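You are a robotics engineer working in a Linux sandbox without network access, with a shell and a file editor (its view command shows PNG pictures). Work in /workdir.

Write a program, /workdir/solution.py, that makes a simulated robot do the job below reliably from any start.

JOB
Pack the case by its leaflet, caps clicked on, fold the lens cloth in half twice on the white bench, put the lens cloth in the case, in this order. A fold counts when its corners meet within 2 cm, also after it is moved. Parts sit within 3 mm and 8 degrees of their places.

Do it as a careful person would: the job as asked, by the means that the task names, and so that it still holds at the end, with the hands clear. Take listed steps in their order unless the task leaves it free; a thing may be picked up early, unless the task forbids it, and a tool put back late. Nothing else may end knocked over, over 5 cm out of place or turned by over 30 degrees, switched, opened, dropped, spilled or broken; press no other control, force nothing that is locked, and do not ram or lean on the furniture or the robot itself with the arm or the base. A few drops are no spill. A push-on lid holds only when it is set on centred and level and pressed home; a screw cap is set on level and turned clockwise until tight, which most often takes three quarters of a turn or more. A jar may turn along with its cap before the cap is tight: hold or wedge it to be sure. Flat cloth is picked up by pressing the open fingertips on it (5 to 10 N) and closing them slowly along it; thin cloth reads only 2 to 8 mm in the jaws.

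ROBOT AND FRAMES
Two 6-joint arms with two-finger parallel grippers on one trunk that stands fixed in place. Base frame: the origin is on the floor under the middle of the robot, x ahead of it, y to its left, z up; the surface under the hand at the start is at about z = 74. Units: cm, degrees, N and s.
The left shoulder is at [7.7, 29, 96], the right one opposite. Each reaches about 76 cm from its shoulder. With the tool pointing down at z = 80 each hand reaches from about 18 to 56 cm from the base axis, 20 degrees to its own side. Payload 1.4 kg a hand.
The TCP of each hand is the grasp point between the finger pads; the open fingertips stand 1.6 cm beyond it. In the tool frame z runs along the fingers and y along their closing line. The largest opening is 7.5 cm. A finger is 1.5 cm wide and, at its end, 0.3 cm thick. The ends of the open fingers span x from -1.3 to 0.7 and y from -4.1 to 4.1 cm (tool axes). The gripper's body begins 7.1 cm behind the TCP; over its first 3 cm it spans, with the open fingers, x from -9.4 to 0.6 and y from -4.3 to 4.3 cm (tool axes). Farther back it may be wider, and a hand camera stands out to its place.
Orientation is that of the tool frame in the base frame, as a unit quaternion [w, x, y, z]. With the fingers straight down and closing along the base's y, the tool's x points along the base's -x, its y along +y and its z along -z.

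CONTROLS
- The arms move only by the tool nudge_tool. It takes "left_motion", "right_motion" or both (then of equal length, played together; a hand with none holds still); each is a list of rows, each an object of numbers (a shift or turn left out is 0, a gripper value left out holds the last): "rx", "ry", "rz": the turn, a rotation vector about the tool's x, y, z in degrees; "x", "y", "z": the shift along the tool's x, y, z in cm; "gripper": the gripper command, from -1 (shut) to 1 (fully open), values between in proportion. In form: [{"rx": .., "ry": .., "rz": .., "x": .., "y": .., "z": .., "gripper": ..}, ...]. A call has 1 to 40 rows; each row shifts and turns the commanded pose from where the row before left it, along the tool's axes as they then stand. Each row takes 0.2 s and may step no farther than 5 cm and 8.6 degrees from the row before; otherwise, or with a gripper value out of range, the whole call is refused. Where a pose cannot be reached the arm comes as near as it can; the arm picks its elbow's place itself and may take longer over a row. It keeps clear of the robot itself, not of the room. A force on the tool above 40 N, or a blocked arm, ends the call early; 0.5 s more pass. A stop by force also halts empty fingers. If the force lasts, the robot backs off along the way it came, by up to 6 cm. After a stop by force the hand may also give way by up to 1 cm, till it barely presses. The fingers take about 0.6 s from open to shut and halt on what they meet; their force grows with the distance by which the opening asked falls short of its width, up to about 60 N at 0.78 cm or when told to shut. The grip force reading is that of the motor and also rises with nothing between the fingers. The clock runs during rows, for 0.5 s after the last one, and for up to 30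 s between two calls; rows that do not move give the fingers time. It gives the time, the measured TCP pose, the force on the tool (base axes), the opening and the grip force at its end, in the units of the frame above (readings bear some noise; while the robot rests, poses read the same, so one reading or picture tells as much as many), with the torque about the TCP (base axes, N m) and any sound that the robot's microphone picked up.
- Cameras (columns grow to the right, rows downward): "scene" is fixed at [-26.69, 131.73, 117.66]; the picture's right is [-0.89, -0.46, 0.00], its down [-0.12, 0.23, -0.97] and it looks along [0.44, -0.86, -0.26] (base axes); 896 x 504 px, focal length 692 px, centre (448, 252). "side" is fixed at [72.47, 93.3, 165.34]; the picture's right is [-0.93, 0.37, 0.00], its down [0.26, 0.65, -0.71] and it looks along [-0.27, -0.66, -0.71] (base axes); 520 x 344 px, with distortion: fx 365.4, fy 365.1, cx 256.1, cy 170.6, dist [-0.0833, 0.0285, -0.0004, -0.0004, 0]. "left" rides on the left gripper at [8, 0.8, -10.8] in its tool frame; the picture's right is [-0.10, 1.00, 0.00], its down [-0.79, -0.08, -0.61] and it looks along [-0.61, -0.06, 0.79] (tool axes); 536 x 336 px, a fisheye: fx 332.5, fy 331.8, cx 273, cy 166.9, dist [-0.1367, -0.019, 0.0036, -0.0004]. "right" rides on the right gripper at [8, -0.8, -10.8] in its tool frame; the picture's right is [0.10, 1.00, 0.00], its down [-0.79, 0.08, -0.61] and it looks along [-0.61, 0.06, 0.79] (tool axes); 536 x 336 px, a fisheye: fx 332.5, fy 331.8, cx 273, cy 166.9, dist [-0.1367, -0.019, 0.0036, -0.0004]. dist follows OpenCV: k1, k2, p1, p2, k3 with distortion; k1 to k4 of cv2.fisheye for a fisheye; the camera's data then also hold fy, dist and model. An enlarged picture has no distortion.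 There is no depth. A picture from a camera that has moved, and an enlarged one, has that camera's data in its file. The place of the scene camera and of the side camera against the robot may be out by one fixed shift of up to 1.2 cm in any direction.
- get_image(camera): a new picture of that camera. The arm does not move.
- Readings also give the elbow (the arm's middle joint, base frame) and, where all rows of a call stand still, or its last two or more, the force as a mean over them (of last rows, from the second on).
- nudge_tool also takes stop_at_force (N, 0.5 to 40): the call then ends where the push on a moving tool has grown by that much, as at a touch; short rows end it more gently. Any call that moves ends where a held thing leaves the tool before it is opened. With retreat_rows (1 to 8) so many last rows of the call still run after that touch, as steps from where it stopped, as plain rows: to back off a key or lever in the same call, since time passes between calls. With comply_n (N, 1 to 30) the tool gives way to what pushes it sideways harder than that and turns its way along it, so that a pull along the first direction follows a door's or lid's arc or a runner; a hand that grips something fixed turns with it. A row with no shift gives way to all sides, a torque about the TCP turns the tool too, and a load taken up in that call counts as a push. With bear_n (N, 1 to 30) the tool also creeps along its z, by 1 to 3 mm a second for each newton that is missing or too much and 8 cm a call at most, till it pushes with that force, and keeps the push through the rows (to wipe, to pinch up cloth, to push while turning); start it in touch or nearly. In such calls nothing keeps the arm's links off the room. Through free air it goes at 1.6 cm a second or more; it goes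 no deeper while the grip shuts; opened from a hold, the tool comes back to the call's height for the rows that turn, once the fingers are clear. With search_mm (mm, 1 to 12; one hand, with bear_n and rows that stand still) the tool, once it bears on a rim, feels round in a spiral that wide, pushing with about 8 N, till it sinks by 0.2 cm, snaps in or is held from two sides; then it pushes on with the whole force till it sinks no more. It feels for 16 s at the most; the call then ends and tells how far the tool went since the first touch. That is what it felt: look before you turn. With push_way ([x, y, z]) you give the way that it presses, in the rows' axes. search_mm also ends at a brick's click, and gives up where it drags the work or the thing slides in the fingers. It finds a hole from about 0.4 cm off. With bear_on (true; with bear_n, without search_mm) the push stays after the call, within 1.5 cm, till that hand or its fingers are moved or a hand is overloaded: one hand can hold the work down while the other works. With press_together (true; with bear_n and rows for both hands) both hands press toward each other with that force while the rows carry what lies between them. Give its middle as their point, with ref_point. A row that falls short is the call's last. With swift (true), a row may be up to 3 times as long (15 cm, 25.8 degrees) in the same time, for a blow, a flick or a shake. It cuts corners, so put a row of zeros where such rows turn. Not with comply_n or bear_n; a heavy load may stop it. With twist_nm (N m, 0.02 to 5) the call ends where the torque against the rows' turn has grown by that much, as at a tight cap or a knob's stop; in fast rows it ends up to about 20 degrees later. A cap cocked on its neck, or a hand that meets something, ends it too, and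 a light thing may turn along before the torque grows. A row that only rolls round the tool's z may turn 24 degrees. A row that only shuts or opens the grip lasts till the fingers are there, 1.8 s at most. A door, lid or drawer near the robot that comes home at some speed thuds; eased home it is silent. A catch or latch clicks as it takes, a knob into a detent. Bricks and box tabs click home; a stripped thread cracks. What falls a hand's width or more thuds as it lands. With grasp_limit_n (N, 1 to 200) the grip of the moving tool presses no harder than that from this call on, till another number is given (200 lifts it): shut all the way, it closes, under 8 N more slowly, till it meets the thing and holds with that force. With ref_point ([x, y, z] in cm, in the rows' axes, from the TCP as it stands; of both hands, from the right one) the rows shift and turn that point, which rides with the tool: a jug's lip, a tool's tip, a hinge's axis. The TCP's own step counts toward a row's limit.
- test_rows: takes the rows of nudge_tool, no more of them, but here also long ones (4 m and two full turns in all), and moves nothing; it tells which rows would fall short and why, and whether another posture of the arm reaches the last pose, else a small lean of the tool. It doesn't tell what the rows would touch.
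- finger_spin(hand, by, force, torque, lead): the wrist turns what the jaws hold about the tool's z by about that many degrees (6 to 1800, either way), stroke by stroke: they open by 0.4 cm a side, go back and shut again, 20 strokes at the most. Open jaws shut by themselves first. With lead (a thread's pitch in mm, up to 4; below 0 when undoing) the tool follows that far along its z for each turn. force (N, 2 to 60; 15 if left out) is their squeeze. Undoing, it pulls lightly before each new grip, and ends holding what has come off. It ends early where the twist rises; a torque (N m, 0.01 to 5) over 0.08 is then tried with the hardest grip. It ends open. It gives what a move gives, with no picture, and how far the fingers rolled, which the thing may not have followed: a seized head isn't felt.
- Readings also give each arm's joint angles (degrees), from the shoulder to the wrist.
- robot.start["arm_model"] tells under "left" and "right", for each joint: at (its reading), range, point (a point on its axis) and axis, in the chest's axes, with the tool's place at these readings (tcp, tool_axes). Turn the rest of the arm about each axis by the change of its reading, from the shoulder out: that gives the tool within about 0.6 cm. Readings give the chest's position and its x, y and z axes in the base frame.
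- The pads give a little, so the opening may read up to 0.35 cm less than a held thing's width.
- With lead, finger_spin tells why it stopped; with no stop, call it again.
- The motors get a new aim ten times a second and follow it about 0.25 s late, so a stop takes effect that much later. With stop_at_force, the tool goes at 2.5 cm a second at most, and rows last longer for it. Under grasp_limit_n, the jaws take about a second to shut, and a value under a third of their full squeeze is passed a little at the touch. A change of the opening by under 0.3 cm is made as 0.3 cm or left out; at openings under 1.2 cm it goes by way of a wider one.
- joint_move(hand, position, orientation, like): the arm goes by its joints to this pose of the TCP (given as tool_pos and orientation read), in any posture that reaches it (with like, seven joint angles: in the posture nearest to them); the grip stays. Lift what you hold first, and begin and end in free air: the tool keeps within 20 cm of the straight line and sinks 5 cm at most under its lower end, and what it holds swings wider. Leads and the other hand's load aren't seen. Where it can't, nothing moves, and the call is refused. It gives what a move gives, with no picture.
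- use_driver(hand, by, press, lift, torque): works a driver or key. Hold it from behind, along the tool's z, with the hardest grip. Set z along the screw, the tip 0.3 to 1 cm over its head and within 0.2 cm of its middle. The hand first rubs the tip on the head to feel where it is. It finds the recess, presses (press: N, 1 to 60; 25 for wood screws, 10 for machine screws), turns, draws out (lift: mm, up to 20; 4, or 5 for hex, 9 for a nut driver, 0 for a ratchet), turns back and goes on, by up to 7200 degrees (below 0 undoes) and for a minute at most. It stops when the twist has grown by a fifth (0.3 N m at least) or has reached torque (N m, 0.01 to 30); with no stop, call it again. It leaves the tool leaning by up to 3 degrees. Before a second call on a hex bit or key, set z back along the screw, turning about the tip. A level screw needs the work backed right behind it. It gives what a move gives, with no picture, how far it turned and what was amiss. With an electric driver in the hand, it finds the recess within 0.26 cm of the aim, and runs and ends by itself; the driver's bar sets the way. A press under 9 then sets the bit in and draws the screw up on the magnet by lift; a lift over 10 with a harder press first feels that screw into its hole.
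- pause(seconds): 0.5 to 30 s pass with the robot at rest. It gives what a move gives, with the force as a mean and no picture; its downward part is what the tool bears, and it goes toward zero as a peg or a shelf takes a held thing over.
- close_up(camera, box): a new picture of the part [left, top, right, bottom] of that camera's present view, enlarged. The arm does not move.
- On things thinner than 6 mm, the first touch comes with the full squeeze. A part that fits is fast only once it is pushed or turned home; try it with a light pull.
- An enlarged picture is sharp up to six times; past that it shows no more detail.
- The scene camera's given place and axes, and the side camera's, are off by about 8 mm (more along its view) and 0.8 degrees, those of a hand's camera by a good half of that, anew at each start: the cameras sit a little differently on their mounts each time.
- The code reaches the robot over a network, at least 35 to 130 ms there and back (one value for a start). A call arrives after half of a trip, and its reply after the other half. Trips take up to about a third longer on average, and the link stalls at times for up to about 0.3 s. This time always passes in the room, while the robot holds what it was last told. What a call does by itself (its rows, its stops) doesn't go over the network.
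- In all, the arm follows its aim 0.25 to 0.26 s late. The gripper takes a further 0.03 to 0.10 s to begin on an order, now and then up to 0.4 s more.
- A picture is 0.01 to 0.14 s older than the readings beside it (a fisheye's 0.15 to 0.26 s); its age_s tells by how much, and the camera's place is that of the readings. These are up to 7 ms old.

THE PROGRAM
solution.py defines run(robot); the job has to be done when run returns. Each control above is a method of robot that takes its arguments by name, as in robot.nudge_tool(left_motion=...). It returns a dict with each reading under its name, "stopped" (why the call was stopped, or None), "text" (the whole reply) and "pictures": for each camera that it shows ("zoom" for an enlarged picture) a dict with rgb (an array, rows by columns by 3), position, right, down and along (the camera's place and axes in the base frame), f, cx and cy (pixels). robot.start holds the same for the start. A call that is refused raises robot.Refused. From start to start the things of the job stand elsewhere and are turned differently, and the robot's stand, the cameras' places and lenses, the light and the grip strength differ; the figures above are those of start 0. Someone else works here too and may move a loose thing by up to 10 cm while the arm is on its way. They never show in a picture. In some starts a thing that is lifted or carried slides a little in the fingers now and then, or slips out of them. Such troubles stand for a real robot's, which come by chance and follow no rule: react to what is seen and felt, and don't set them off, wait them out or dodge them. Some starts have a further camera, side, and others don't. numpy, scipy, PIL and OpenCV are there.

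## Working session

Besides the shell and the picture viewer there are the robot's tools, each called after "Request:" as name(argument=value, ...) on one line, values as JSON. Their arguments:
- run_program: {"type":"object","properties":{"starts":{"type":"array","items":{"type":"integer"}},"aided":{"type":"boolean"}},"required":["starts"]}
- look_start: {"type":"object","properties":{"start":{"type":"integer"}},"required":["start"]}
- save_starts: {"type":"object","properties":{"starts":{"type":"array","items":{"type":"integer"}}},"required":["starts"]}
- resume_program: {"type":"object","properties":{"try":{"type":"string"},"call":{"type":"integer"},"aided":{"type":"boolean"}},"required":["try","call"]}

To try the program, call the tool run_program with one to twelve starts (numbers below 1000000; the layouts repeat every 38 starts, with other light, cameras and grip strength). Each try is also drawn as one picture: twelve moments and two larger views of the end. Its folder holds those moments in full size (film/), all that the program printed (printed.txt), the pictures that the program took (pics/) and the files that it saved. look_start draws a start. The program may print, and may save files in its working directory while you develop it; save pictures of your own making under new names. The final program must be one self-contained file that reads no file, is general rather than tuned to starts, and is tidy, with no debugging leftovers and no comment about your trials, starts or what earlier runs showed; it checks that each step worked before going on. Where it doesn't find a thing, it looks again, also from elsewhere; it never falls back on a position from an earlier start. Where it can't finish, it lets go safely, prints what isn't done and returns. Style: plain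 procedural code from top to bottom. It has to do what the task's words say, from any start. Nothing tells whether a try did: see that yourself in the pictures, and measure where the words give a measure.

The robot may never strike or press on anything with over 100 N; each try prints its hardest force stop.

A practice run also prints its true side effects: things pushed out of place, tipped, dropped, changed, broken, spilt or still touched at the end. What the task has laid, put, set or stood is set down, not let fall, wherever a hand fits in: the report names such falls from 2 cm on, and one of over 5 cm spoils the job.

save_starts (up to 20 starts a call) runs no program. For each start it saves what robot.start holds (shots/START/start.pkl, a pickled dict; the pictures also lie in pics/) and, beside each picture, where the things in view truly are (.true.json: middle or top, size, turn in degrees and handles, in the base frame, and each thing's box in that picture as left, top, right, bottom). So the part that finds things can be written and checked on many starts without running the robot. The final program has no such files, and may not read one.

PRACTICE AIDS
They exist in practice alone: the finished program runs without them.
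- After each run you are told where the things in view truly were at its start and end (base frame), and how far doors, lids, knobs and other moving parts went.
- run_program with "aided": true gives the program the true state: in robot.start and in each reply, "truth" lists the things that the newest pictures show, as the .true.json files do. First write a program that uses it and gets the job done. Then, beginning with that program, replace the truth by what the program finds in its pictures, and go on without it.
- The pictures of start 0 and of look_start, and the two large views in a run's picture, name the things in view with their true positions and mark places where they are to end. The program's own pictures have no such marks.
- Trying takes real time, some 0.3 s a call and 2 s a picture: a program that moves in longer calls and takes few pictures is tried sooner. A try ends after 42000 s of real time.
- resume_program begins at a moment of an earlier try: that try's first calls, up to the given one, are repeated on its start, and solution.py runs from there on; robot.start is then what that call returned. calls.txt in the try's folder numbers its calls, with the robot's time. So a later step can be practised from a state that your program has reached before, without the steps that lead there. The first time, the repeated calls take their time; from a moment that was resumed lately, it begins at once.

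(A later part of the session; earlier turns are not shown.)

```bash
cd /workdir/dev; cat p4.py p5.py
```

```text
# ---------------------------------------------------------------- finding things

FINGERTIPS = np.array([[.6, 3.98, 1.5], [.6, -3.98, 1.5]])
ON_BENCH = np.array([1.5, 1.5, .001, .001, .001, .001])     # how far the six coordinates of a standing part may be off
ANY_CASE = np.array([5, 5, 2, 5, 5, 8])
SAME_CASE = np.array([.3, .3, .2, .4, .4, .4])


def look(hand):
    return make_view(hand, W['robot'].get_image(camera=hand)['pictures'][hand])


def close_look(view, middle, radius):
    """An enlarged picture of a ball around the middle, taken from where the view was taken."""
    h, w = view['image'].shape[:2]
    half = min(view['f'][0] * radius / norm(middle - view['camera'][:3, 3]), h / 2 - 1)
    u, v = np.clip(project(view, middle), half, [w - half, h - half])
    box = [int(u - half), int(v - half), int(u + half), int(v + half)]
    return make_view(view['hand'], W['robot'].close_up(camera=view['hand'], box=box)['pictures']['zoom'])


def usable(view, pixels):
    """Which pixels show the room rather than the hand."""
    if 'free' not in view:
        h, w = view['image'].shape[:2]
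        grid = np.mgrid[1:h + 2:3, 1:w + 2:3][::-1].transpose(1, 2, 0).astype(float)
        view['free'] = ~hidden_by_hands(view, rays(view, grid), both=False)
    cell = np.clip(pixels // 3, 0, np.array(view['free'].shape[::-1]) - 1).astype(int)
    return in_picture(view, pixels) & view['free'][cell[..., 1], cell[..., 0]]


def grid_points(xs, ys, z=BENCH):
    x, y = np.meshgrid(xs, ys, indexing='ij')
    return np.stack([x.ravel(), y.ravel(), np.full(x.size, z)], 1)


def search_case(view):
    """The place and turn at which the bay, the foam and the bench around them match best."""
    bay = grid_points(np.linspace(-8, 8, 4), np.linspace(-14, 1, 4), CASE_FLOOR)
    foam = grid_points([-8.7, -3.1, 3.1, 8.5], [4.3, 9.6, 15], FOAM_TOP)
    around = np.array([[x, y, 0] for x in (-12, 0, 12) for y in (-19, -7, 7, 19) if x or abs(y) > 9])
    colours = np.array([COLOUR['blue']] * len(bay) + [COLOUR['foam']] * len(foam) + [(1, 1, 1)] * len(around))
    places, best = grid_points(np.arange(32, 82, 1.2), np.arange(-55, 35, 1.2)), []
    for yaw in range(-30, 31, 10):
        pixels = project(view, places[:, None] + np.vstack([bay, foam, around]) @ rot([0, 0, yaw]).T)
        score = ((likeness(sample(view['image'], pixels), colours) - .4) * usable(view, pixels)).sum(1)
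        best.append((score.max() - abs(yaw) / 20, pose(rot([0, 0, yaw]), places[score.argmax()])))
    return max(best, key=lambda entry: entry[0])[1]


def see_case(view):
    """The case as this view shows it, with the weight matrix of that pose; None if it is not seen well."""
    for attempt in range(2):
        if attempt or 'case' in W['scene']:
            guess = search_case(view) if attempt else W['scene']['case']
            T, share, count, information = fit([view], 'case', guess, ANY_CASE, (3, 3, 2, 1, .5, .3, .15, .15))
            if share > .55 and share * count > 90:
                return T, information
    return None


def align(views, held=()):
    """Takes out what is left of the arm's error in views from one pose, by the case and what is in it; tells whether that worked.

    What the hand holds moves along with it.
    """
    def correct(change):
        for view in views:
            view['tool'], view['camera'] = change @ view['tool'], change @ view['camera']
        for name in held:
            W['scene'][name] = change @ W['scene'][name]

    case, first = W['scene']['case'], views[0]['tool']
    packed = [name for name in SHAPE if seated(name) and name not in held]
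    for wide in ((1, .6), (3, 2, 1.2, .6)):
        for reaches in (wide, (.4, .2, .15)):
            T, share, count, _ = fit(views, 'case', case, SAME_CASE, reaches, packed)
            correct(case @ inv(T))
        if share > .5 and count > 60:
            return True
        correct(first @ inv(views[0]['tool']))
    return False


def see_fingertips(views):
    """Pixels of the two open fingertips: the ends of what stays dark in all of a hand's views."""
    bright = cv2.GaussianBlur(np.max([np.minimum(v['image'].max(2), .8) for v in views], 0), (0, 0), .6)
    dark = cv2.resize(bright, None, fx=4, fy=4, interpolation=cv2.INTER_CUBIC) < .55
    labels = cv2.connectedComponents(dark.astype(np.uint8))[1]
    tips = []
    for tip in FINGERTIPS:
        u, v = (4 * project(views[0], apply(views[0]['tool'], tip + [0, tip[1] / 5, -3.5]))).astype(int)
        left = max(u - 200, 0)
        near = labels[v - 40:v + 40, left:u + 200]
        rows, columns = np.nonzero(labels[:, left:u + 200] == np.bincount(near[near > 0], minlength=1).argmax())
        tips.append([(left + columns[rows < rows.min() + 6].mean() + .5) / 4 - .5, rows.min() / 4 - .5])
    return np.array(tips)


def calibrate(sightings, tips):
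    """Finds the joints' errors, the cameras' mounts and the case's place that best explain the sightings."""
    prior = np.r_[np.tile([.5, .8, 1, 4, 2.5, 2.5, 2, 1.2, .8, .6, .4, .6, .4, .4, .4], 2), 50, 50, 30]
    roots = [np.linalg.cholesky(np.linalg.inv(np.linalg.inv(information + 1e-6 * np.eye(6))
                                              + np.diag([.08] * 3 + [.2] * 3) ** 2)).T for _, _, information in sightings]
    first, home = W['scene']['case'], joints_for('left', tool([32, 13, 96]))

    def misfits(x):
        groups = []
        for hand, part in zip(SIDE, x[:30].reshape(2, 15)):
            W['offset'][hand], W['drift'][hand], W['mount'][hand] = part[:6], part[6:9], twist(part[9:])
            near_home = forward(hand, home + part[:6])[:3, 3] + part[6:9] - forward(hand, home)[:3, 3]
            groups.append(np.r_[near_home / .6, 0, 0, 0])
        W['scene']['case'] = first @ twist(np.r_[x[30:32], 0, 0, 0, x[32]])
        for (view, seen, _), root in zip(sightings, roots):
            place_view(view)
            groups.append(root @ between(seen, inv(view['camera']) @ W['scene']['case']))
        for view, pixels in tips:
            place_view(view)
            groups.append(np.r_[(project(view, apply(view['tool'], FINGERTIPS)) - pixels).ravel() / 1.5, 0, 0])
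        return np.array(groups)

    x = np.zeros(33)
    for turn in range(7 if tips else 3):
        r = misfits(x)
        J = np.stack([(misfits(x + d) - r) / .01 for d in .01 * np.eye(33)], -1).reshape(-1, 33)
        weight = np.repeat(1 / (1 + (turn > 1) * (r * r).sum(1) / 25), 6)
        x = x - np.linalg.solve(J.T @ (J * weight[:, None]) + np.diag(prior ** -2), J.T @ (weight * r.ravel()) + x / prior ** 2)
    return norm(misfits(x))


def part_score(view, name, places, axis):
    """How much the view looks like the part with its foot at each place, and how much of it is in sight there."""
    shape, (a, b, _), colours = SHAPE[name], bands(name), band_colours(name)
    eye = view['camera'][:3, 3] - places - axis * height_of(name) / 2
    up, aside = unit(eye) @ axis[:, None], unit(np.cross(axis, eye))
    out, toward = np.sqrt(abs(1 - up * up)), np.cross(aside, axis)

    def spots(z, r, angle):
        return (places[:, None] + (r * np.cos(angle))[..., None] * toward[:, None]
                + (r * np.sin(angle))[..., None] * aside[:, None] + z[..., None] * axis)

    z, r = (shape[1:] + shape[:-1]).T / 2
    area = norm(np.diff(shape, axis=0)) * r
    band = np.repeat(np.flatnonzero((area > .06 * area.sum()) & (a > -.5)), 3)
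    angle = np.resize([-1, 0, 1], len(band)) * np.where(a[band] > .5, .8, 2.1)
    pixels = project(view, spots(z[band], r[band], angle))
    weight = area[band] * np.maximum(a[band] * np.cos(angle) * out + b[band] * up, 0) * np.where(a[band] > .5, 1, 1.8)
    free = weight * usable(view, pixels)
    inside = (likeness(sample(view['image'], pixels), colours[band]) * free).sum(1) / (free.sum(1) + 1e-6)

    angle = np.arange(12) * np.pi / 6 + np.pi / 12
    rise, wide = -np.cos(angle) * out, np.hypot(np.cos(angle) * up, np.sin(angle))
    outer = (rise[..., None] * shape[:, 0] + wide[..., None] * shape[:, 1]).argmax(-1)
    rim = spots(shape[outer, 0], shape[outer, 1], np.arctan2(np.sin(angle), np.cos(angle) * up))
    normal = spots(rise, wide, np.arctan2(np.sin(angle), np.cos(angle) * up)) - places[:, None]
    pixels = project(view, rim + np.array([-.3, .3])[:, None, None, None] * normal)
    step = np.minimum(norm(np.diff(sample(view['image'], pixels), axis=0)[0]) / .25, 1)
    seen = usable(view, pixels).all(0)
    outline = (step * seen).sum(1) / (seen.sum(1) + 1e-6)
    return inside * outline, free.sum(1) / weight.sum(1) * seen.mean(1) * np.minimum(1, 35 / norm(eye)) ** 2


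def combined_score(views, name, places, axis=np.array([0, 0, 1])):
    total, sight = np.zeros(len(places)), np.zeros(len(places))
    for view in views:
        near = usable(view, project(view, places + 1.5 * axis)) & (norm(places - view['camera'][:3, 3]) < 55)
        if near.any():
            score, share = part_score(view, name, places[near], axis)
            total[near] += score * share
            sight[near] += share
    return total / (sight + .1)


def ground_places(step=.4):
    """Points of the bench and of the case on which a loose part could rest."""
    places = grid_points(np.arange(-32, 16, step), np.arange(-41, 55, step), 0)
    inside = (abs(places[:, :2]) < CASE_HALF).all(1)
    places[inside, 2] = np.where(places[inside, 1] < FOAM_MIDDLE[1] - FOAM_HALF[1], CASE_FLOOR, FOAM_TOP)
    places = apply(W['scene']['case'], places)
    return places[places[:, 0] > 15]


def vacant(places, radius):
    """Which of the places have no known part within the radius."""
    return np.all([norm(places[:, :2] - T[:2, 3]) > SHAPE[name][0, 1] + radius - .3
                   for name, T in W['scene'].items() if name in SHAPE] + [np.ones(len(places))], 0)


def find_parts(views):
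    """Puts the parts into the scene that the views show standing on the bench, the plainest first."""
    places = ground_places()
    places = places[floor_under(places, 1) == BENCH]
    scores = {name: combined_score(views, name, places) for name in SHAPE}
    while scores:
        scores = {name: score * vacant(places, SHAPE[name][0, 1]) for name, score in scores.items()}
        name = max(scores, key=lambda n: scores[n].max())
        score = scores.pop(name)
        if score.max() > .3:
            W['scene'][name] = fit(views, name, shift(*places[score.argmax()]), ON_BENCH, (.5, .3, .15))[0]


def see_part(views, name, guesses, spread, least=.5):
    """The part's pose near the first guess, unless a later one fits clearly better; None if none fits."""
    found = None
    for k, guess in enumerate(guesses[:1] + guesses):
        T, share, count, _ = fit(views, name, guess, np.array(spread) / (1 if k else 4), (.8, .5, .3, .15, .1))
        if share > least and count > 30:
            found, least = T, share + .08
        if least > .75:
            break
    return found


def search_part(views, name, places):
    """The pose of a part that the views show standing or lying at one of the places, or None."""
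    radius, half = SHAPE[name][:, 1].max(), height_of(name) / 2
    places = places[vacant(places, SHAPE[name][0, 1])]
    score = combined_score(views, name, places)
    if score.max() > .3:
        found = see_part(views, name, [shift(*places[score.argmax()])], ON_BENCH + [0, 0, .2, 0, 0, 0], .6)
        if found is not None:
            return found
    options = []
    for R in Rotation.from_euler('ZY', [(yaw, 90) for yaw in range(0, 360, 15)], degrees=True).as_matrix():
        feet = places[::3] + [0, 0, radius] - half * R[:, 2]
        score = combined_score(views, name, feet, R[:, 2])
        options.append((score.max(), pose(R, feet[score.argmax()])))
    options.sort(key=lambda option: -option[0])
    return see_part(views, name, [T for score, T in options[:4] if score > .25], [.3, .6, .6, 10, 5, .001], .6)


def best_view(hands, targets, need):
    """The hand and pose that show most of what is still needed at the target points, and what they show of each."""
    best, middle = (0, None, None, None), np.average(targets, axis=0, weights=need + 1e-6)
    spots = [np.r_[middle[:2] + (x, y), z] for x in (-20, -10, 0, 10) for y in range(-30, 31, 10) for z in (92, 100)]
    poses = np.array([tool(p, yaw, pitch) for p in spots for yaw in range(-90, 91, 30) for pitch in (-35, -20, -5, 10)])
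    for hand in hands:
        view = W['open view'][hand]
        fine = poses[(joint_room(hand, poses) > 4) & (poses[:, 1, 3] * SIDE[hand] > -22)]
        cloud = placed_points(fine, hand_points(FULL_OPEN)[::3])
        fine = fine[(cloud[..., 2] > floor_under(cloud, 3) + 3).all(1)]
        if len(fine):
            local = np.einsum('nji,nkj->nki', fine[:, :3, :3], targets - fine[:, None, :3, 3])
            sight = (fine @ inv(view['tool']) @ view['camera'])[:, None, :3, 3] - targets
            worth = (usable(view, project(view, apply(view['tool'], local))) * np.minimum(1, 33 / norm(sight)) ** 2
                     * np.minimum(1, unit(sight)[..., 2] / .75) ** 2)
            i = (worth @ need).argmax()
            best = max(best, (worth[i] @ need, hand, fine[i], worth[i]), key=lambda entry: entry[0])
    if best[1] is None:
        raise Trouble('no hand can look at the place')
    return best[1:]


def use(hand):
    """Gets the other hand out of the way."""
    if W['active'] not in (None, hand):
        park(W['active'])
    W['active'] = hand


def survey():
    """Looks over the bench, calibrates both arms on the case and finds the parts."""
    sightings, views = [], []

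    def sight(hand, T):
        travel(hand, T, FULL_OPEN)
        view = W['open view'][hand] = look(hand)
        views.append(view)
        seen = see_case(view)
        if seen:
            W['scene'].setdefault('case', pose(rot([0, 0, np.degrees(seen[0][1, 0])]), [*seen[0][:2, 3], BENCH]))
            sightings.append((view, inv(view['camera']) @ seen[0], seen[1]))
            calibrate(sightings, [])
        return seen

    for hand in SIDE:
        anchor(hand, tool([28, 20 * SIDE[hand], 101]))
    park('left')
    for hand in ('right', 'left'):
        use(hand)
        s = SIDE[hand]
        for y, yaw in ((-22, 0), (-5, 30), (-38, -10)):
            if 'case' not in W['scene']:
                sight(hand, tool([31, y, 97], yaw, 3))
        if 'case' not in W['scene']:
            raise Trouble('the case is not in sight')
        case = W['scene']['case']
        for x, y, yaw, pitch in (((-18, -8, 15, 12), (-11, 9, 45, 20), (-10, 9, -20, 20), (-15, 6, 20, 33)) if s < 0 else
                                 ((-20, 22, -30, 12), (-12, 15, -70, 20), (-12, 15, -5, 20), (-15, 15, -30, 33))):
            for T in (case @ tool([x - back, y, 14.5], yaw, pitch) for back in (0, 4, 8)):
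                if joint_room(hand, T) > 3 and route(hand, tool_now(hand), T, FULL_OPEN):
                    sight(hand, T)
                    break
        targets = apply(case, grid_points(np.arange(-31, 9, 3), np.arange(-40, 41, 4), 2))
        targets = targets[(abs(apply(inv(case), targets)[:, :2]) > CASE_HALF).any(1)]
        need = np.where(s * (targets[:, 1] - case[1, 3]) > -10, 1.0, .2)
        for _ in range(3):
            _, T, worth = best_view([hand], targets, need)
            sight(hand, T)
            need = need * (1 - .8 * worth)
    calibrate(sightings, [(W['open view'][h], see_fingertips([v for v in views if v['hand'] == h])) for h in SIDE])
    for view in views:
        place_view(view)
        align([view])
    find_parts(views)
    return views


# ---------------------------------------------------------------- planning the packing

ORDER = ('loupe', 'tin', 'blower', 'brush', 'cleaner', 'swab tube', 'tin cap', 'swab cap', 'cleaner cap')
# For each cap: the part it closes, the height of its seat on that part and the height of the neck's top.
CAP = {'tin cap': ('tin', 2.37, 3.2), 'swab cap': ('swab tube', 5.92, 6.86), 'cleaner cap': ('cleaner', 6.04, 7.04)}
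# For each part: the radius where it is held, heights of the fingertips over its foot, and the squeeze (N).
HOLD = {'loupe': (1.8, (2.0,), 35), 'tin': (2.3, (1.5,), 35), 'blower': (2.25, (2.3, 3.0), 14),
        'brush': (1.1, (2.2, 3.0), 30), 'cleaner': (1.68, (2.6, 3.9), 30), 'swab tube': (1.28, (2.8, 4.1), 22),
        'tin cap': (2.4, (.2,), 22), 'swab cap': (1.39, (.25,), 22), 'cleaner cap': (1.44, (.5, 1.1), 22)}
PITCHES = (-42, -34, -10, 0, 10, 20, 28, 35, 41, 46, 50, 54, 58)
TURNS = np.array([twist([0, 0, 0, 0, 0, yaw]) for yaw in range(-180, 180, 10)])
EYE = np.array([8, 0, -10.8])       # the hand's camera in the tool frame


def goal_of(name):
    """Where a part belongs."""
    if name in CAP:
        return goal_of(CAP[name][0]) @ shift(z=CAP[name][1])
    return W['scene']['case'] @ shift(*POCKET[name][:2], CASE_FLOOR)


def hold_of(name, tip, pitch):
    """The tool's pose in the frame of a part that it holds with its fingertips at this height."""
    s, c = np.sin(np.radians(pitch)), np.cos(np.radians(pitch))
    return tool([-(OPT.get('capx', .9) if name in CAP or name == 'tin' else .5 if name == 'loupe' else OPT.get('deep', .5)) * s, 0, tip + 1.6 * c + .75 * abs(s)], 0, pitch)


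def hold_costs(hand, name, hold, frames, spare):
    """For each pose of the part, the least cost at which the hand holds it so, and the index of the turn for that."""
    poses = np.array(frames)[:, None] @ TURNS @ hold
    room = np.minimum(joint_room(hand, poses), joint_room(hand, shift(z=4) @ poses) + 2)
    cost = np.where((room > 0) & (poses[..., 2, 2] < -.45),
                    1.2 * np.exp(-room / 6) + .001 * abs(joints_for(hand, poses)[..., 5]), np.inf)
    fine = np.isfinite(cost)
    if fine.any():
        body = np.vstack([hand_points(2 * HOLD[name][0] + spare), [(11.5, y, -21) for y in (-3.5, 0, 3.5)]])
        sight = placed_points(poses[fine], np.outer(np.linspace(.25, 1, 7), EYE - [0, 0, 4]))
        cost[fine] += (crowding(placed_points(poses[fine], body), [name])
                       + .6 * (floor_under(sight, 0, [name]) > sight[..., 2]).any(1))
    return cost.min(1), cost.argmin(1)


def free_stands(name):
    """Poses in which the part could stand on the bench for a while."""
    places = apply(W['scene']['case'], grid_points(np.arange(-26, 7, 4), np.arange(-30, 27, 4), 0))
    return [shift(*p) for p in places[(floor_under(places, 5.5, [name]) == BENCH) & (places[:, 0] > W['front'] + 4)]
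            if not len(W['cloth']) or cv2.pointPolygonTest(np.float32(W['cloth']), tuple(p[:2]), True) < -4]


def plan_move(name):
    """The hand, its hold, and the part's pose at both ends of the move: to its place, or to a stand on the way there."""
    holds = [(hand, hold_of(name, tip, pitch), .05 * (hand != W['active']) + (pitch - 12) ** 2 / 5000 + tip / 20)
             for hand in SIDE for tip in HOLD[name][1] for pitch in PITCHES]
    start, goal, extra = W['scene'][name], goal_of(name), np.array([h[2] for h in holds])

    def costs(frames, spare):
        return map(np.array, zip(*(hold_costs(hand, name, hold, frames, spare) for hand, hold, _ in holds)))

    (leave, leave_turn), (arrive, arrive_turn) = costs([start], 1.6), costs([goal], .7)
    i = (leave[:, 0] + arrive[:, 0] + extra).argmin()
    cost, end = leave[i, 0] + arrive[i, 0], goal @ TURNS[arrive_turn[i, 0]]
    stands = free_stands(name) if cost > leave.min() + arrive.min() + .6 else []
    if stands:
        pause, pause_turn = costs(stands, 1.6)
        first, second = pause + leave + extra[:, None], pause + arrive + extra[:, None]
        k = (first.min(0) + second.min(0)).argmin()
        j, last = first[:, k].argmin(), second[:, k].argmin()
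        by_stand = max(leave[j, 0], pause[j, k]) + max(arrive[last, 0], pause[last, k]) + .3
        if by_stand < cost:
            i, cost, end = j, by_stand, stands[k] @ TURNS[pause_turn[j, k]]
    if cost > 12:
        raise Trouble('no hand can bring the %s to its place' % name)
    return *holds[i][:2], start @ TURNS[leave_turn[i, 0]], end


def plan_stand(hand, name):
    """The best pose in which to stand the held part on the bench, as upright as the hand can have it."""
    pitch = heading(inv(W['grip']))[1]
    lean = twist([0, 0, 0, 0, pitch - np.clip(pitch, PITCHES[0], PITCHES[-2]), 0])
    lean[2, 3] = -apply(lean, part_points(name))[:, 2].min()
    stands = np.reshape(free_stands(name), (-1, 4, 4))
    cost, turn = hold_costs(hand, name, lean @ inv(W['grip']), stands, 1.6)
    cost += norm(stands[:, :3, 3] - tool_now(hand)[:3, 3]) / 50
    return cheapest(zip(cost, stands @ TURNS[turn] @ lean), 'set the %s down' % name)[0]
```

```bash
cd /workdir/dev; cat p6.py; cat dbg.py y4.py x31.py x32.py
```

```text
# ---------------------------------------------------------------- packing

IN_FINGERS = np.array([.6, .25, .6, 2, 6, .001])
SWINGS = (0, 20, -20, 40, -40)
IN_CASE = np.array([.3, .3, .3, 6, 6, .001])


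def look_at(hand, name, around=3):
    """A picture and a close look at a part."""
    view, half = look(hand), height_of(name) / 2
    return [view, close_look(view, apply(W['scene'][name], [0, 0, half - .5]), half + around)]


def watch(hand, name, held=()):
    """Views of a part from the hand and, if the case shows how they go together, one from the parked hand."""
    views = look_at(hand, name)
    if align(views, held):
        far = look_at(OTHER[hand], name, 8)
        for view in far:
            view['other hand'] = views[0]['tool'], opening(hand)
        if align(far):
            return views + far[1:]
    return views


def find_again(name):
    """Seeks a part that is not where it was thought to be: first near there, then all over the bench."""
    places, views = ground_places(), []
    regions = [places[norm(places - W['lost'][name]) < 15]] if name in W['lost'] else []
    for region, looks in zip(regions + [places], (3, 6) if regions else (7,)):
        targets = region[::1 + len(region) // 150] + [0, 0, 2]
        need = np.ones(len(targets))
        for k in range(looks):
            hand, T, worth = best_view(SIDE, targets, need)
            use(hand)
            travel(hand, T, FULL_OPEN)
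            views.append(look(hand))
            align(views[-1:])
            need = need * (1 - .8 * worth)
            found = search_part(views[-3:], name, region) if k else None
            if found is not None:
                W['scene'][name] = found
                return
    raise Trouble('the %s is not to be found' % name)


def lose(name):
    if name in W['scene']:
        W['lost'][name] = np.r_[W['scene'].pop(name)[:2, 3], BENCH]


def holds(hand, name):
    return W['squeeze'][hand] < 200 and -1.5 < opening(hand) - 2 * HOLD[name][0] < .8 and opening(hand) > .5


def pick(hand, name, hold):
    """Takes a part with the hold and lifts it a little; tells whether it was there and came along."""
    width, planned = 2 * HOLD[name][0] + 2, W['scene'][name]
    above = planned @ hold @ shift(z=-np.clip((height_of(name) + 2.8 - hold[2, 3]) / -hold[2, 2], 5, 9))
    cloud = apply(above, hand_points(width))
    travel(hand, shift(z=np.clip((floor_under(cloud, 1.2) + 1.2 - cloud[:, 2]).max(), 0, 8)) @ above, width)
    for rise, spread in ((1.0, .8), (0, .3)):
        spread = [spread, spread, .2, .001, .001, .001] if planned[2, 2] > .9999 else [spread] * 3 + [4, 4, .001]
        seen = see_part(look_at(hand, name), name, [W['scene'][name]], spread)
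        if seen is None or norm(seen[:3, 3] - planned[:3, 3]) > 2:
            return False
        W['scene'][name], T = seen, shift(z=rise) @ seen @ hold
        if rise:
            travel(hand, T)
        else:
            glide(hand, T, .5)
        settle(hand, T, within=(.3, .3, .3, 3, 3, 5) if rise else (.12, .12, .12, 1.2, 1.2, 5))
    note(('down', hand, name))
    W['grip'] = inv(tool_now(hand)) @ seen
    W['grip'][1, 3] = 0
    W['squeeze'][hand] = HOLD[name][2]
    set_fingers(hand, [0, 0])
    if holds(hand, name):
        glide(hand, shift(z=2) @ tool_now(hand), .5)
    note(('up', hand, name))
    return holds(hand, name)


def see_held(hand, name, goal, swings=(0,)):
    """Finds how the part lies in the fingers. Gives its goal, moved by the arm's present error."""
    if not holds(hand, name):
        raise Trouble('the %s slipped from the fingers' % name)
    W['scene'][name] = tool_now(hand) @ W['grip']
    views = watch(hand, name, [name])
    pads = views[0]['tool'] @ shift(z=1)
    guesses = [pads @ twist([0, 0, 0, 0, swing, 0]) @ inv(pads) @ W['scene'][name] @ shift(z=-slip)
               for swing in swings for slip in (0, 1)]
    seen = see_part(views, name, guesses, IN_FINGERS / (1 if len(views) > 2 else 2))
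    if seen is None:
        raise Trouble('the %s is not seen in the fingers' % name)
    W['scene'][name], W['grip'] = seen, inv(views[0]['tool']) @ seen
    if name in CAP and goal[2, 3] > BENCH + 2:
        base = see_part(views, CAP[name][0], [goal_of(CAP[name][0])], [.2, .2, .1, 4, 4, .001])
        goal = goal if base is None else pose(goal[:3, :3], apply(base, [0, 0, CAP[name][1]]))
    note(('held', name, seen, goal, len(views)))
    return tool_now(hand) @ inv(views[0]['tool']) @ goal


def carry(hand, name, goal):
    """Brings the held part to a pose in free air."""
    travel(hand, goal @ inv(W['grip']), load=(name, apply(W['grip'], part_points(name))))


def hover(hand, goal, rise, within):
    """Brings the held part over the goal: first up or across, then down."""
    miss = miss_of(hand, shift(z=rise) @ goal, W['grip'])
    if norm(miss[:2]) > .3 and abs(miss[2]) > .3:
        corner = shift(*-miss[:2], rise) if miss[2] > 0 else shift(z=rise - miss[2])
        settle(hand, corner @ goal, W['grip'], (.25, .25, .3, 4, 4, 8), 4)
    if miss[2] < -.8:
        glide(hand, shift(z=rise + .2) @ goal @ inv(W['grip']), .5)
    settle(hand, shift(z=rise) @ goal, W['grip'], (within, within, .2, 1.5, 1.5, 6))


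def leads(hand, grip, forces):
    """By how much each joint's command has to lead for the frame grip to push with each force (base axes)."""
    now = tool_now(hand)
    lever = np.degrees(jacobian(hand, joints_for(hand, now), shift(*(now @ grip)[:3, 3]))[:3]) / 100
    lead = forces @ lever / STIFFNESS
    return W['sag'][hand] + lead + SLACK * np.tanh(lead)


def press(hand, grip, force):
    """Pushes the frame grip straight down with the force."""
    start, end = joints_for(hand, W['command'][hand]), read_joints(hand) + leads(hand, grip, np.array([0, 0, -force]))
    return send({hand: [start + (end - start) * k for k in (.34, .67, 1, 1)]})


def rub(hand, T, force, ahead, aside):
    """Presses the held part down at the pose and pushes it round in all directions, so that it finds its way in."""
    k = np.arange(19)
    round_about = np.interp(k, [0, 3, 15, 18], [0, 1, 1, 0])[:, None] * direction(45 * k + 180) * [ahead, aside]
    forces = np.c_[round_about @ T[:2, :2].T, -force * np.minimum(k / 3 + .3, 1)]
    return send({hand: motor_angles(hand, T @ inv(W['grip'])) + leads(hand, W['grip'], forces)})


def lower(hand, goal, entry, lean):
    """Lowers the held part step by step, but no farther than it follows. Gives its height over the goal."""
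    for k, rise in enumerate(np.arange(entry - .3, -.75, -.45)):
        glide(hand, shift(z=rise) @ goal @ twist(lean * ([k < 1] * 3 + [k < 2] * 3)) @ inv(W['grip']), .25)
        left = -miss_of(hand, goal, W['grip'])[2]
        if left > rise + .5 or left < OPT.get('stop', .15):
            break
    return left


def insert(hand, name, place):
    """Sets the held part into its pocket or onto its neck, and sees that it has gone in straight."""
    entry = CAP[name][2] - CAP[name][1] if name in CAP else FOAM_TOP - CASE_FLOOR
    over = height_of(CAP[name][0]) - CAP[name][1] if name in CAP else entry
    first = W['grip']
    carry(hand, name, shift(z=over + 2) @ place)
    goal = see_held(hand, name, place)
    hover(hand, goal, over + .7, .2)
    for aside in ((0, 0), (0, 0), (-.15, 0), (.15, 0), (0, .15), (0, -.15)):
        for k in range(4):
            slid = between(inv(first), inv(W['grip']))
            if norm(slid[:3]) > 1.8 or norm(slid[3:]) > 15:
                raise Trouble('the %s has slid in the fingers' % name)
            hover(hand, goal @ shift(*aside), entry + .4, .07)
            goal = see_held(hand, name, place)
            miss = miss_of(hand, goal @ shift(*aside), W['grip'])
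            if norm(miss[:2]) < .1 + .02 * k and norm(miss[3:5]) < 3:
                break
        glide(hand, shift(z=-.3) @ goal @ shift(*aside) @ inv(W['grip']), .3)
        goal = see_held(hand, name, place)
        miss = miss_of(hand, goal, W['grip'])
        note(('in', name, miss))
        if -miss[2] < entry - .45 and norm(miss[:2]) < .35 and norm(miss[3:5]) < 6:
            return
        glide(hand, shift(z=entry + .7 + miss[2]) @ tool_now(hand), .5)
        goal = see_held(hand, name, place)
    raise Trouble('the %s does not go in' % name)


def click_on(hand, name):
    """Presses a held cap harder and harder till it snaps on."""
    W['squeeze'][hand] = 35
    set_fingers(hand, [0])
    for force in range(4, 33, 4):
        if 'snap' in W['heard'] or not press(hand, W['grip'], force):
            break
    note(('clicked', name, force, W['heard']))
    if 'snap' in W['heard']:
        W['clicked'].add(name)


def set_down(hand, name, place):
    """Stands the held part on the bench."""
    carry(hand, name, shift(z=2) @ place)
    try:
        place = see_held(hand, name, place, SWINGS)
    except Trouble:
        if not holds(hand, name):
            raise
    hover(hand, place, .7, .5)
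    glide(hand, shift(z=-.6) @ place @ inv(W['grip']), .3)
    W['scene'][name] = shift(*(tool_now(hand) @ W['grip'])[:2, 3], BENCH)


def let_go(hand, name):
    """Eases the arm, opens the fingers as far as there is room and lifts them off the part."""
    press(hand, np.eye(4), 0)
    T, widths = tool_now(hand), 2 * HOLD[name][0] + np.array([.9, 1.4, 2])
    costs = np.array([crowding(apply(T, hand_points(width)), [name]) for width in widths])
    set_fingers(hand, [widths[costs <= costs[0] + .1].max()] * 2)
    W['squeeze'][hand] = 200
    glide(hand, T @ shift(z=-np.clip((W['scene'][name][2, 3] + height_of(name) + 2.5 - T[2, 3]) / -T[2, 2], 5, 8)), 1)


def seated(name):
    if name not in W['scene'] or name in CAP and name not in W['clicked']:
        return False
    off = between(goal_of(name), W['scene'][name])
    return norm(off[:2]) < .4 and abs(off[2]) < .25 and norm(off[3:5]) < 6.5


def review(hand, name):
    """Looks whether the part just put in, and those before it, sit in their places."""
    W['scene'][name] = goal_of(name)
    views = watch(hand, name)
    for other in ORDER:
        if other == name or seated(other) or other in W['clicked'] and other not in W['scene']:
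            goal = goal_of(other)
            _, share, count, _ = fit(views, other, goal, IN_CASE / 6, (.15, .1))
            note(('review', other, share, count))
            W['scene'][other] = goal
            if other == name or share < .6 and count > 60:
                guesses = [goal @ twist([0, 0, rise, *tilt * direction(way), 0])
                           for rise, tilt in ((.7, 20), (1, 45)) for way in range(0, 360, 60)]
                seen = see_part(views, other, [goal, goal @ shift(z=1.3)] + guesses, IN_CASE)
                note(('seat', other, seen))
                if seen is None:
                    lose(other)
                else:
                    W['scene'][other] = seen


def move_part(name):
    """Takes a part to its place or nearer to it. If that goes amiss, it is stood on the bench or sought anew."""
    for cap in W['clicked']:
        if CAP[cap][0] == name:
            W['scene'].pop(cap, None)
    hand, hold, W['scene'][name], end = plan_move(name)
    use(hand)
    W['heard'], there = '', True
    try:
        there = pick(hand, name, hold)
        if there and end[2, 3] > BENCH:
            insert(hand, name, end)
            if name in CAP:
                click_on(hand, name)
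        elif there:
            set_down(hand, name, end)
    except Trouble:
        note(('trouble',))
        there = holds(hand, name)
        if there:
            end = plan_stand(hand, name)
            set_down(hand, name, end)
        elif W['squeeze'][hand] < 200:
            W['scene'][name] = tool_now(hand) @ W['grip']
    let_go(hand, name)
    if not there:
        lose(name)
    elif norm((end - goal_of(name))[:3, 3]) < .1:
        review(hand, name)


def pack_case():
    """Puts the parts in and the caps on, in the leaflet's order, till all are seen in their places."""
    tries = dict.fromkeys(ORDER, 0)
    while not all(map(seated, ORDER)):
        name = next(name for name in ORDER if not seated(name))
        tries[name] += 1
        if tries[name] > 10:
            raise Trouble('the %s does not get into its place' % name)
        if name in W['scene']:
            move_part(name)
        else:
            find_again(name)




import pickle,os,time,traceback,inspect,sys
np.set_printoptions(precision=2,suppress=True,linewidth=180)
LOG=open('log.txt','w');VIEWS=[];CALLS=[]
def log(*a): print(*a,file=LOG,flush=True)
def begin(robot):
    W.update({'robot':robot,'reply':robot.start,'scene':{},'offset':{h:np.zeros(6) for h in SIDE},'drift':{h:np.zeros(3) for h in SIDE},'mount':{h:np.eye(4) for h in SIDE},'command':{},'sag':{h:np.zeros(6) for h in SIDE},'squeeze':{h:200 for h in SIDE},'heard':'','whites':{h:[] for h in SIDE},'open view':{},'active':None,'lost':{},'clicked':set(),'cloth':[],'front':20})
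def pack_view(v):
    v={k:a for k,a in v.items() if k not in('free','hulls')};v['image']=cv2.imencode('.jpg',(v['image']*v['white']).round().astype(np.uint8),[cv2.IMWRITE_JPEG_QUALITY,96,cv2.IMWRITE_JPEG_SAMPLING_FACTOR,cv2.IMWRITE_JPEG_SAMPLING_FACTOR_444])[1];return v
def who(k=2): return sys._getframe(k).f_code.co_name
_make_view=make_view
def make_view(*a):
    v=_make_view(*a);v['id']=len(VIEWS);v['scene']=dict(W['scene']);v['n']=len(CALLS);VIEWS.append(pack_view(v));CALLS.append(None);return v
_call=call
def call(tool_name,**a):
    r=_call(tool_name,**a);CALLS.append({k:v for k,v in r.items() if k not in('pictures','truth')})
    extra=[l for l in r['text'].split('\n') if l.strip() and not l.startswith(('left_','right_','chest','time_s','left joints allow','right joints allow','stops so far'))]
    if r['stopped'] or extra: log('   !',len(CALLS),r['stopped'],' '.join(extra)[:200])
    return r
def dump():
    pickle.dump((VIEWS,{k:W[k] for k in W if k in('scene','offset','mount','drift','cloth','front','whites','clicked','lost','sag')},CALLS),open('d.pkl','wb'))
NAMES={'polish tin':'tin','eye loupe':'loupe','lens brush':'brush','dust blower':'blower','swab tube':'swab tube','lens cleaner':'cleaner','cleaner cap':'cleaner cap','swab cap':'swab cap','polish cap':'tin cap','blue case':'case','lens cloth':'cloth'}
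TRUE={};HELD={}
_call2=call
def call(tool_name,**a):
    r=_call2(tool_name,**a);now={NAMES[t['name']]:(np.array(t['centre']),t.get('tilt',0)) for t in r.get('truth',[]) if t['name'] in NAMES}
    CALLS[-1].update(true=now,sag=dict(W['sag']))
    for n,(c,tilt) in now.items():
        if n in TRUE and not(n==HELD.get('n') and min(W['squeeze'].values())<200) and (n!='cloth' and (norm(c-TRUE[n][0])>.45 or abs(tilt-TRUE[n][1])>5) or n=='cloth' and norm(c-TRUE[n][0])>1 and 'floor' not in W): log('  MOVED',len(CALLS),n,TRUE[n][0],c,tilt,who(4),who(5))
    TRUE.update(now);return r
_send=send
def send(*a,**k):
    ok=_send(*a,**k);CALLS[-1]['command']=dict(W['command']);CALLS[-1]['by']=who(2)+' '+who(3);return ok
_fit=fit;SH={}
def fit(views,name,guess,*a):
    r=_fit(views,name,guess,*a)
    if who()=='see_part':
        SH[name]=SH.get(name,[])+[round(r[1],2)]
        if who(3)=='pick': log(f'  fit v{views[0].get("id")} {r[1]:.2f} {r[2]}',between(guess,r[0])[:3])
    return r
_plan_move=plan_move
def plan_move(name):
    r=_plan_move(name);HELD['n']=name;log(len(CALLS),W['reply']['time_s'],'PLAN',name,r[0],'pitch',heading(r[1])[1].round(),'z',r[1][2,3].round(1),heading(r[2]@r[1]).round(),heading(r[3]@r[1]).round(),'' if r[3][2,3]>74 else r[3][:2,3]);return r
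def err(name,T):
    return (apply(T,[0,0,height_of(name)/2])-W['scene']['case'][:3,3]-(TRUE[name][0]-TRUE['case'][0]+[0,0,1.2])) if name in TRUE and 'case' in TRUE else np.zeros(3)
def tiltof(T): return round(np.degrees(np.arccos(min(T[2,2],1))))
_note0=note
def note(tag):
    k=tag[0]
    if k=='held':
        _,name,seen,goal,n=tag;log(f'  held c{len(CALLS)} v{len(VIEWS)-1} n{n}',*SH.pop(name,[])[:4],between(goal,seen)[:3],between(goal,seen)[3:5].round(),'err',err(name,seen),'tilt',TRUE.get(name,[0,0])[1],'grip',between(inv(HELD['g']),inv(W['grip']))[[0,2,4]].round(1))
    elif k in('down','up'):
        _,hand,name=tag;G=W['scene'][name]
        if k=='up': W['scene'][name]=tool_now(hand)@W['grip'];HELD['g']=W['grip']
        r=fit(look_at(hand,name),name,W['scene'][name],[.3,.3,.2,.001,.001,.001],(.8,.5,.3,.15,.1));log(' ',k,round(r[1],2),between(W['scene'][name],r[0])[:3],opening(hand));W['scene'][name]=G;SH.pop(name,0)
    elif k=='in': log('  IN',tag[2][2].round(2))
    elif k=='clicked': log(' ',*tag)
    elif k=='review':
        if tag[2]<.7: log('  review',tag[1],round(tag[2],2),tag[3])
    elif k=='seat': log(f'  seat v{len(VIEWS)-1}',tag[1],*SH.pop(tag[1],[])[-14:],*((between(goal_of(tag[1]),tag[2])[:5],'err',err(tag[1],tag[2]),TRUE.get(tag[1],[0,0])[1]) if tag[2] is not None else ['LOST']))
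    elif k=='trouble': log('  TROUBLE',traceback.format_exc().split('\n')[-2])
    else: _note0(tag)
SEAT={'tin':76.1,'loupe':76.3,'brush':78.3,'blower':79.1,'swab tube':77.9,'cleaner':78.6,'tin cap':77.5,'swab cap':81.2,'cleaner cap':82.0}
def verdict():
    T={}
    for cam in ('scene','left','right'): T.update({NAMES[t['name']]:t for t in W['robot'].get_image(camera=cam).get('truth',[]) if t['name'] in NAMES})
    if 'case' not in T: return
    C=pose(rot([0,0,T['case']['yaw']+90]),T['case']['centre']);bad=[]
    for n in ORDER:
        c,tilt=(np.array(T[n]['centre']),T[n]['tilt']) if n in T else TRUE[n];d=apply(inv(C),c)[:2]-POCKET[CAP[n][0] if n in CAP else n][:2]
        if norm(d)>.35 or abs(c[2]-SEAT[n])>.15 or tilt>5: bad.append((n,d.round(1).tolist(),round(float(c[2]-SEAT[n]),1),tilt))
    print('PACK',bad or 'OK');log('PACK',bad or 'OK')
def run(robot):
    begin(robot)
    try:
        views=survey();W['front']=find_front(views);W['cloth']=cloth_outline(views)[0]
        pack_case()
    except Exception: log(traceback.format_exc());print('FAILED',traceback.format_exc()[-100:])
    verdict();dump()
RNG=np.random.default_rng(START);RES={}
KINDS={'s':(.2,0,4,1,1.5),'t':(.3,4,4,1,1.5),'T':(.4,7,4,1,1.5),'U':(.3,5,6,1.5,2.5)}
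OPT['deep']=-.5 if START in(38,44) else .5
for n in HOLD: HOLD[n]=(*HOLD[n][:2],150 if START==49 else 25 if n=='blower' else 30 if n in CAP else 45)
def insert(hand,name,place):
    entry = CAP[name][2] - CAP[name][1] if name in CAP else FOAM_TOP - CASE_FLOOR
    over = height_of(CAP[name][0]) - CAP[name][1] if name in CAP else entry
    carry(hand, name, shift(z=over + 2) @ place);goal=see_held(hand,name,place);hover(hand, goal, over + .8, .2);c0=TRUE['case'][0];first=W['grip'];log('   w',opening(hand))
    def tap(e,kind):
        if norm(between(first,W['grip'])[3:])>10: raise Trouble('swung')
        s,t,F,fx,fy=KINDS[kind];lean=np.array([-s,0,0,0,-t if name in CAP else t,0]);g=goal@shift(*e);n=len(CALLS);out=[]
        hover(hand,g@twist(lean),entry+.45+SHAPE[name][1,1]*t/57,.15);n=len(CALLS)-n
        for stage in range(3):
            if stage==0: glide(hand,shift(z=entry-.4)@g@twist(lean)@inv(W['grip']),.25)
            else: rub(hand,shift(z=entry-.1)@g@twist(lean*[0,0,0,1,1,1]),F*(stage+1)/2,fx*(stage+1)/2,fy*(stage+1)/2)
            m=-(goal[:3,:3].T@miss_of(hand,goal,W['grip'])[:3]);z=TRUE[name][0][2]-SEAT[name];ok=z<entry-.5 and norm(m[:2])<.6;out+=['|',round(z,1),TRUE[name][1],m]
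            if ok and stage: break
        log('   T',len(CALLS),kind,e,'OK' if ok else 'no',n,*out);press(hand,np.eye(4),0);return ok,m[2]
    for rnd in range(2):
        e=RNG.normal(0,.1,2)
        for i,kind in enumerate(RNG.permutation(list(KINDS))):
            if i%2==0: goal=see_held(hand,name,place)
            ok,left=tap(e,kind);RES.setdefault(str(kind),[]).append((name in CAP,int(ok)))
            if 'snap' in W['heard'] or ok and rnd and i==3: return
            glide(hand,shift(z=entry+.8-left)@tool_now(hand),.3)
            if abs(TRUE[name][0][2]-SEAT[name]+miss_of(hand,goal,W['grip'])[2])>.5 or norm(TRUE['case'][0]-c0)>.3: log('   slid',TRUE['case'][0]-c0);goal=see_held(hand,name,place);c0=TRUE['case'][0]
    for kind in 'tTs':
        goal=see_held(hand,name,place);ok,left=tap(np.zeros(2),kind)
        if ok: return
        glide(hand,shift(z=entry+.8-left)@tool_now(hand),.3)
    raise Trouble('no')
_n4=note
def note(tag):
    if tag[0]=='up': HELD['g']=W['grip'];SH.clear()
    elif tag[0]!='down': _n4(tag)
def run(robot):
    begin(robot)
    try:
        views=survey();W['front']=find_front(views);W['cloth']=cloth_outline(views)[0]
        for name in ORDER:
            for k in range(3):
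                if not seated(name): move_part(name) if name in W['scene'] else find_again(name)
    except Exception: log(traceback.format_exc());print('FAILED',traceback.format_exc()[-100:])
    print({k:[f'{sum(o for c,o in v if c==cap)}/{sum(c==cap for c,o in v)}' for cap in(0,1)] for k,v in sorted(RES.items())})
    verdict();dump()
```

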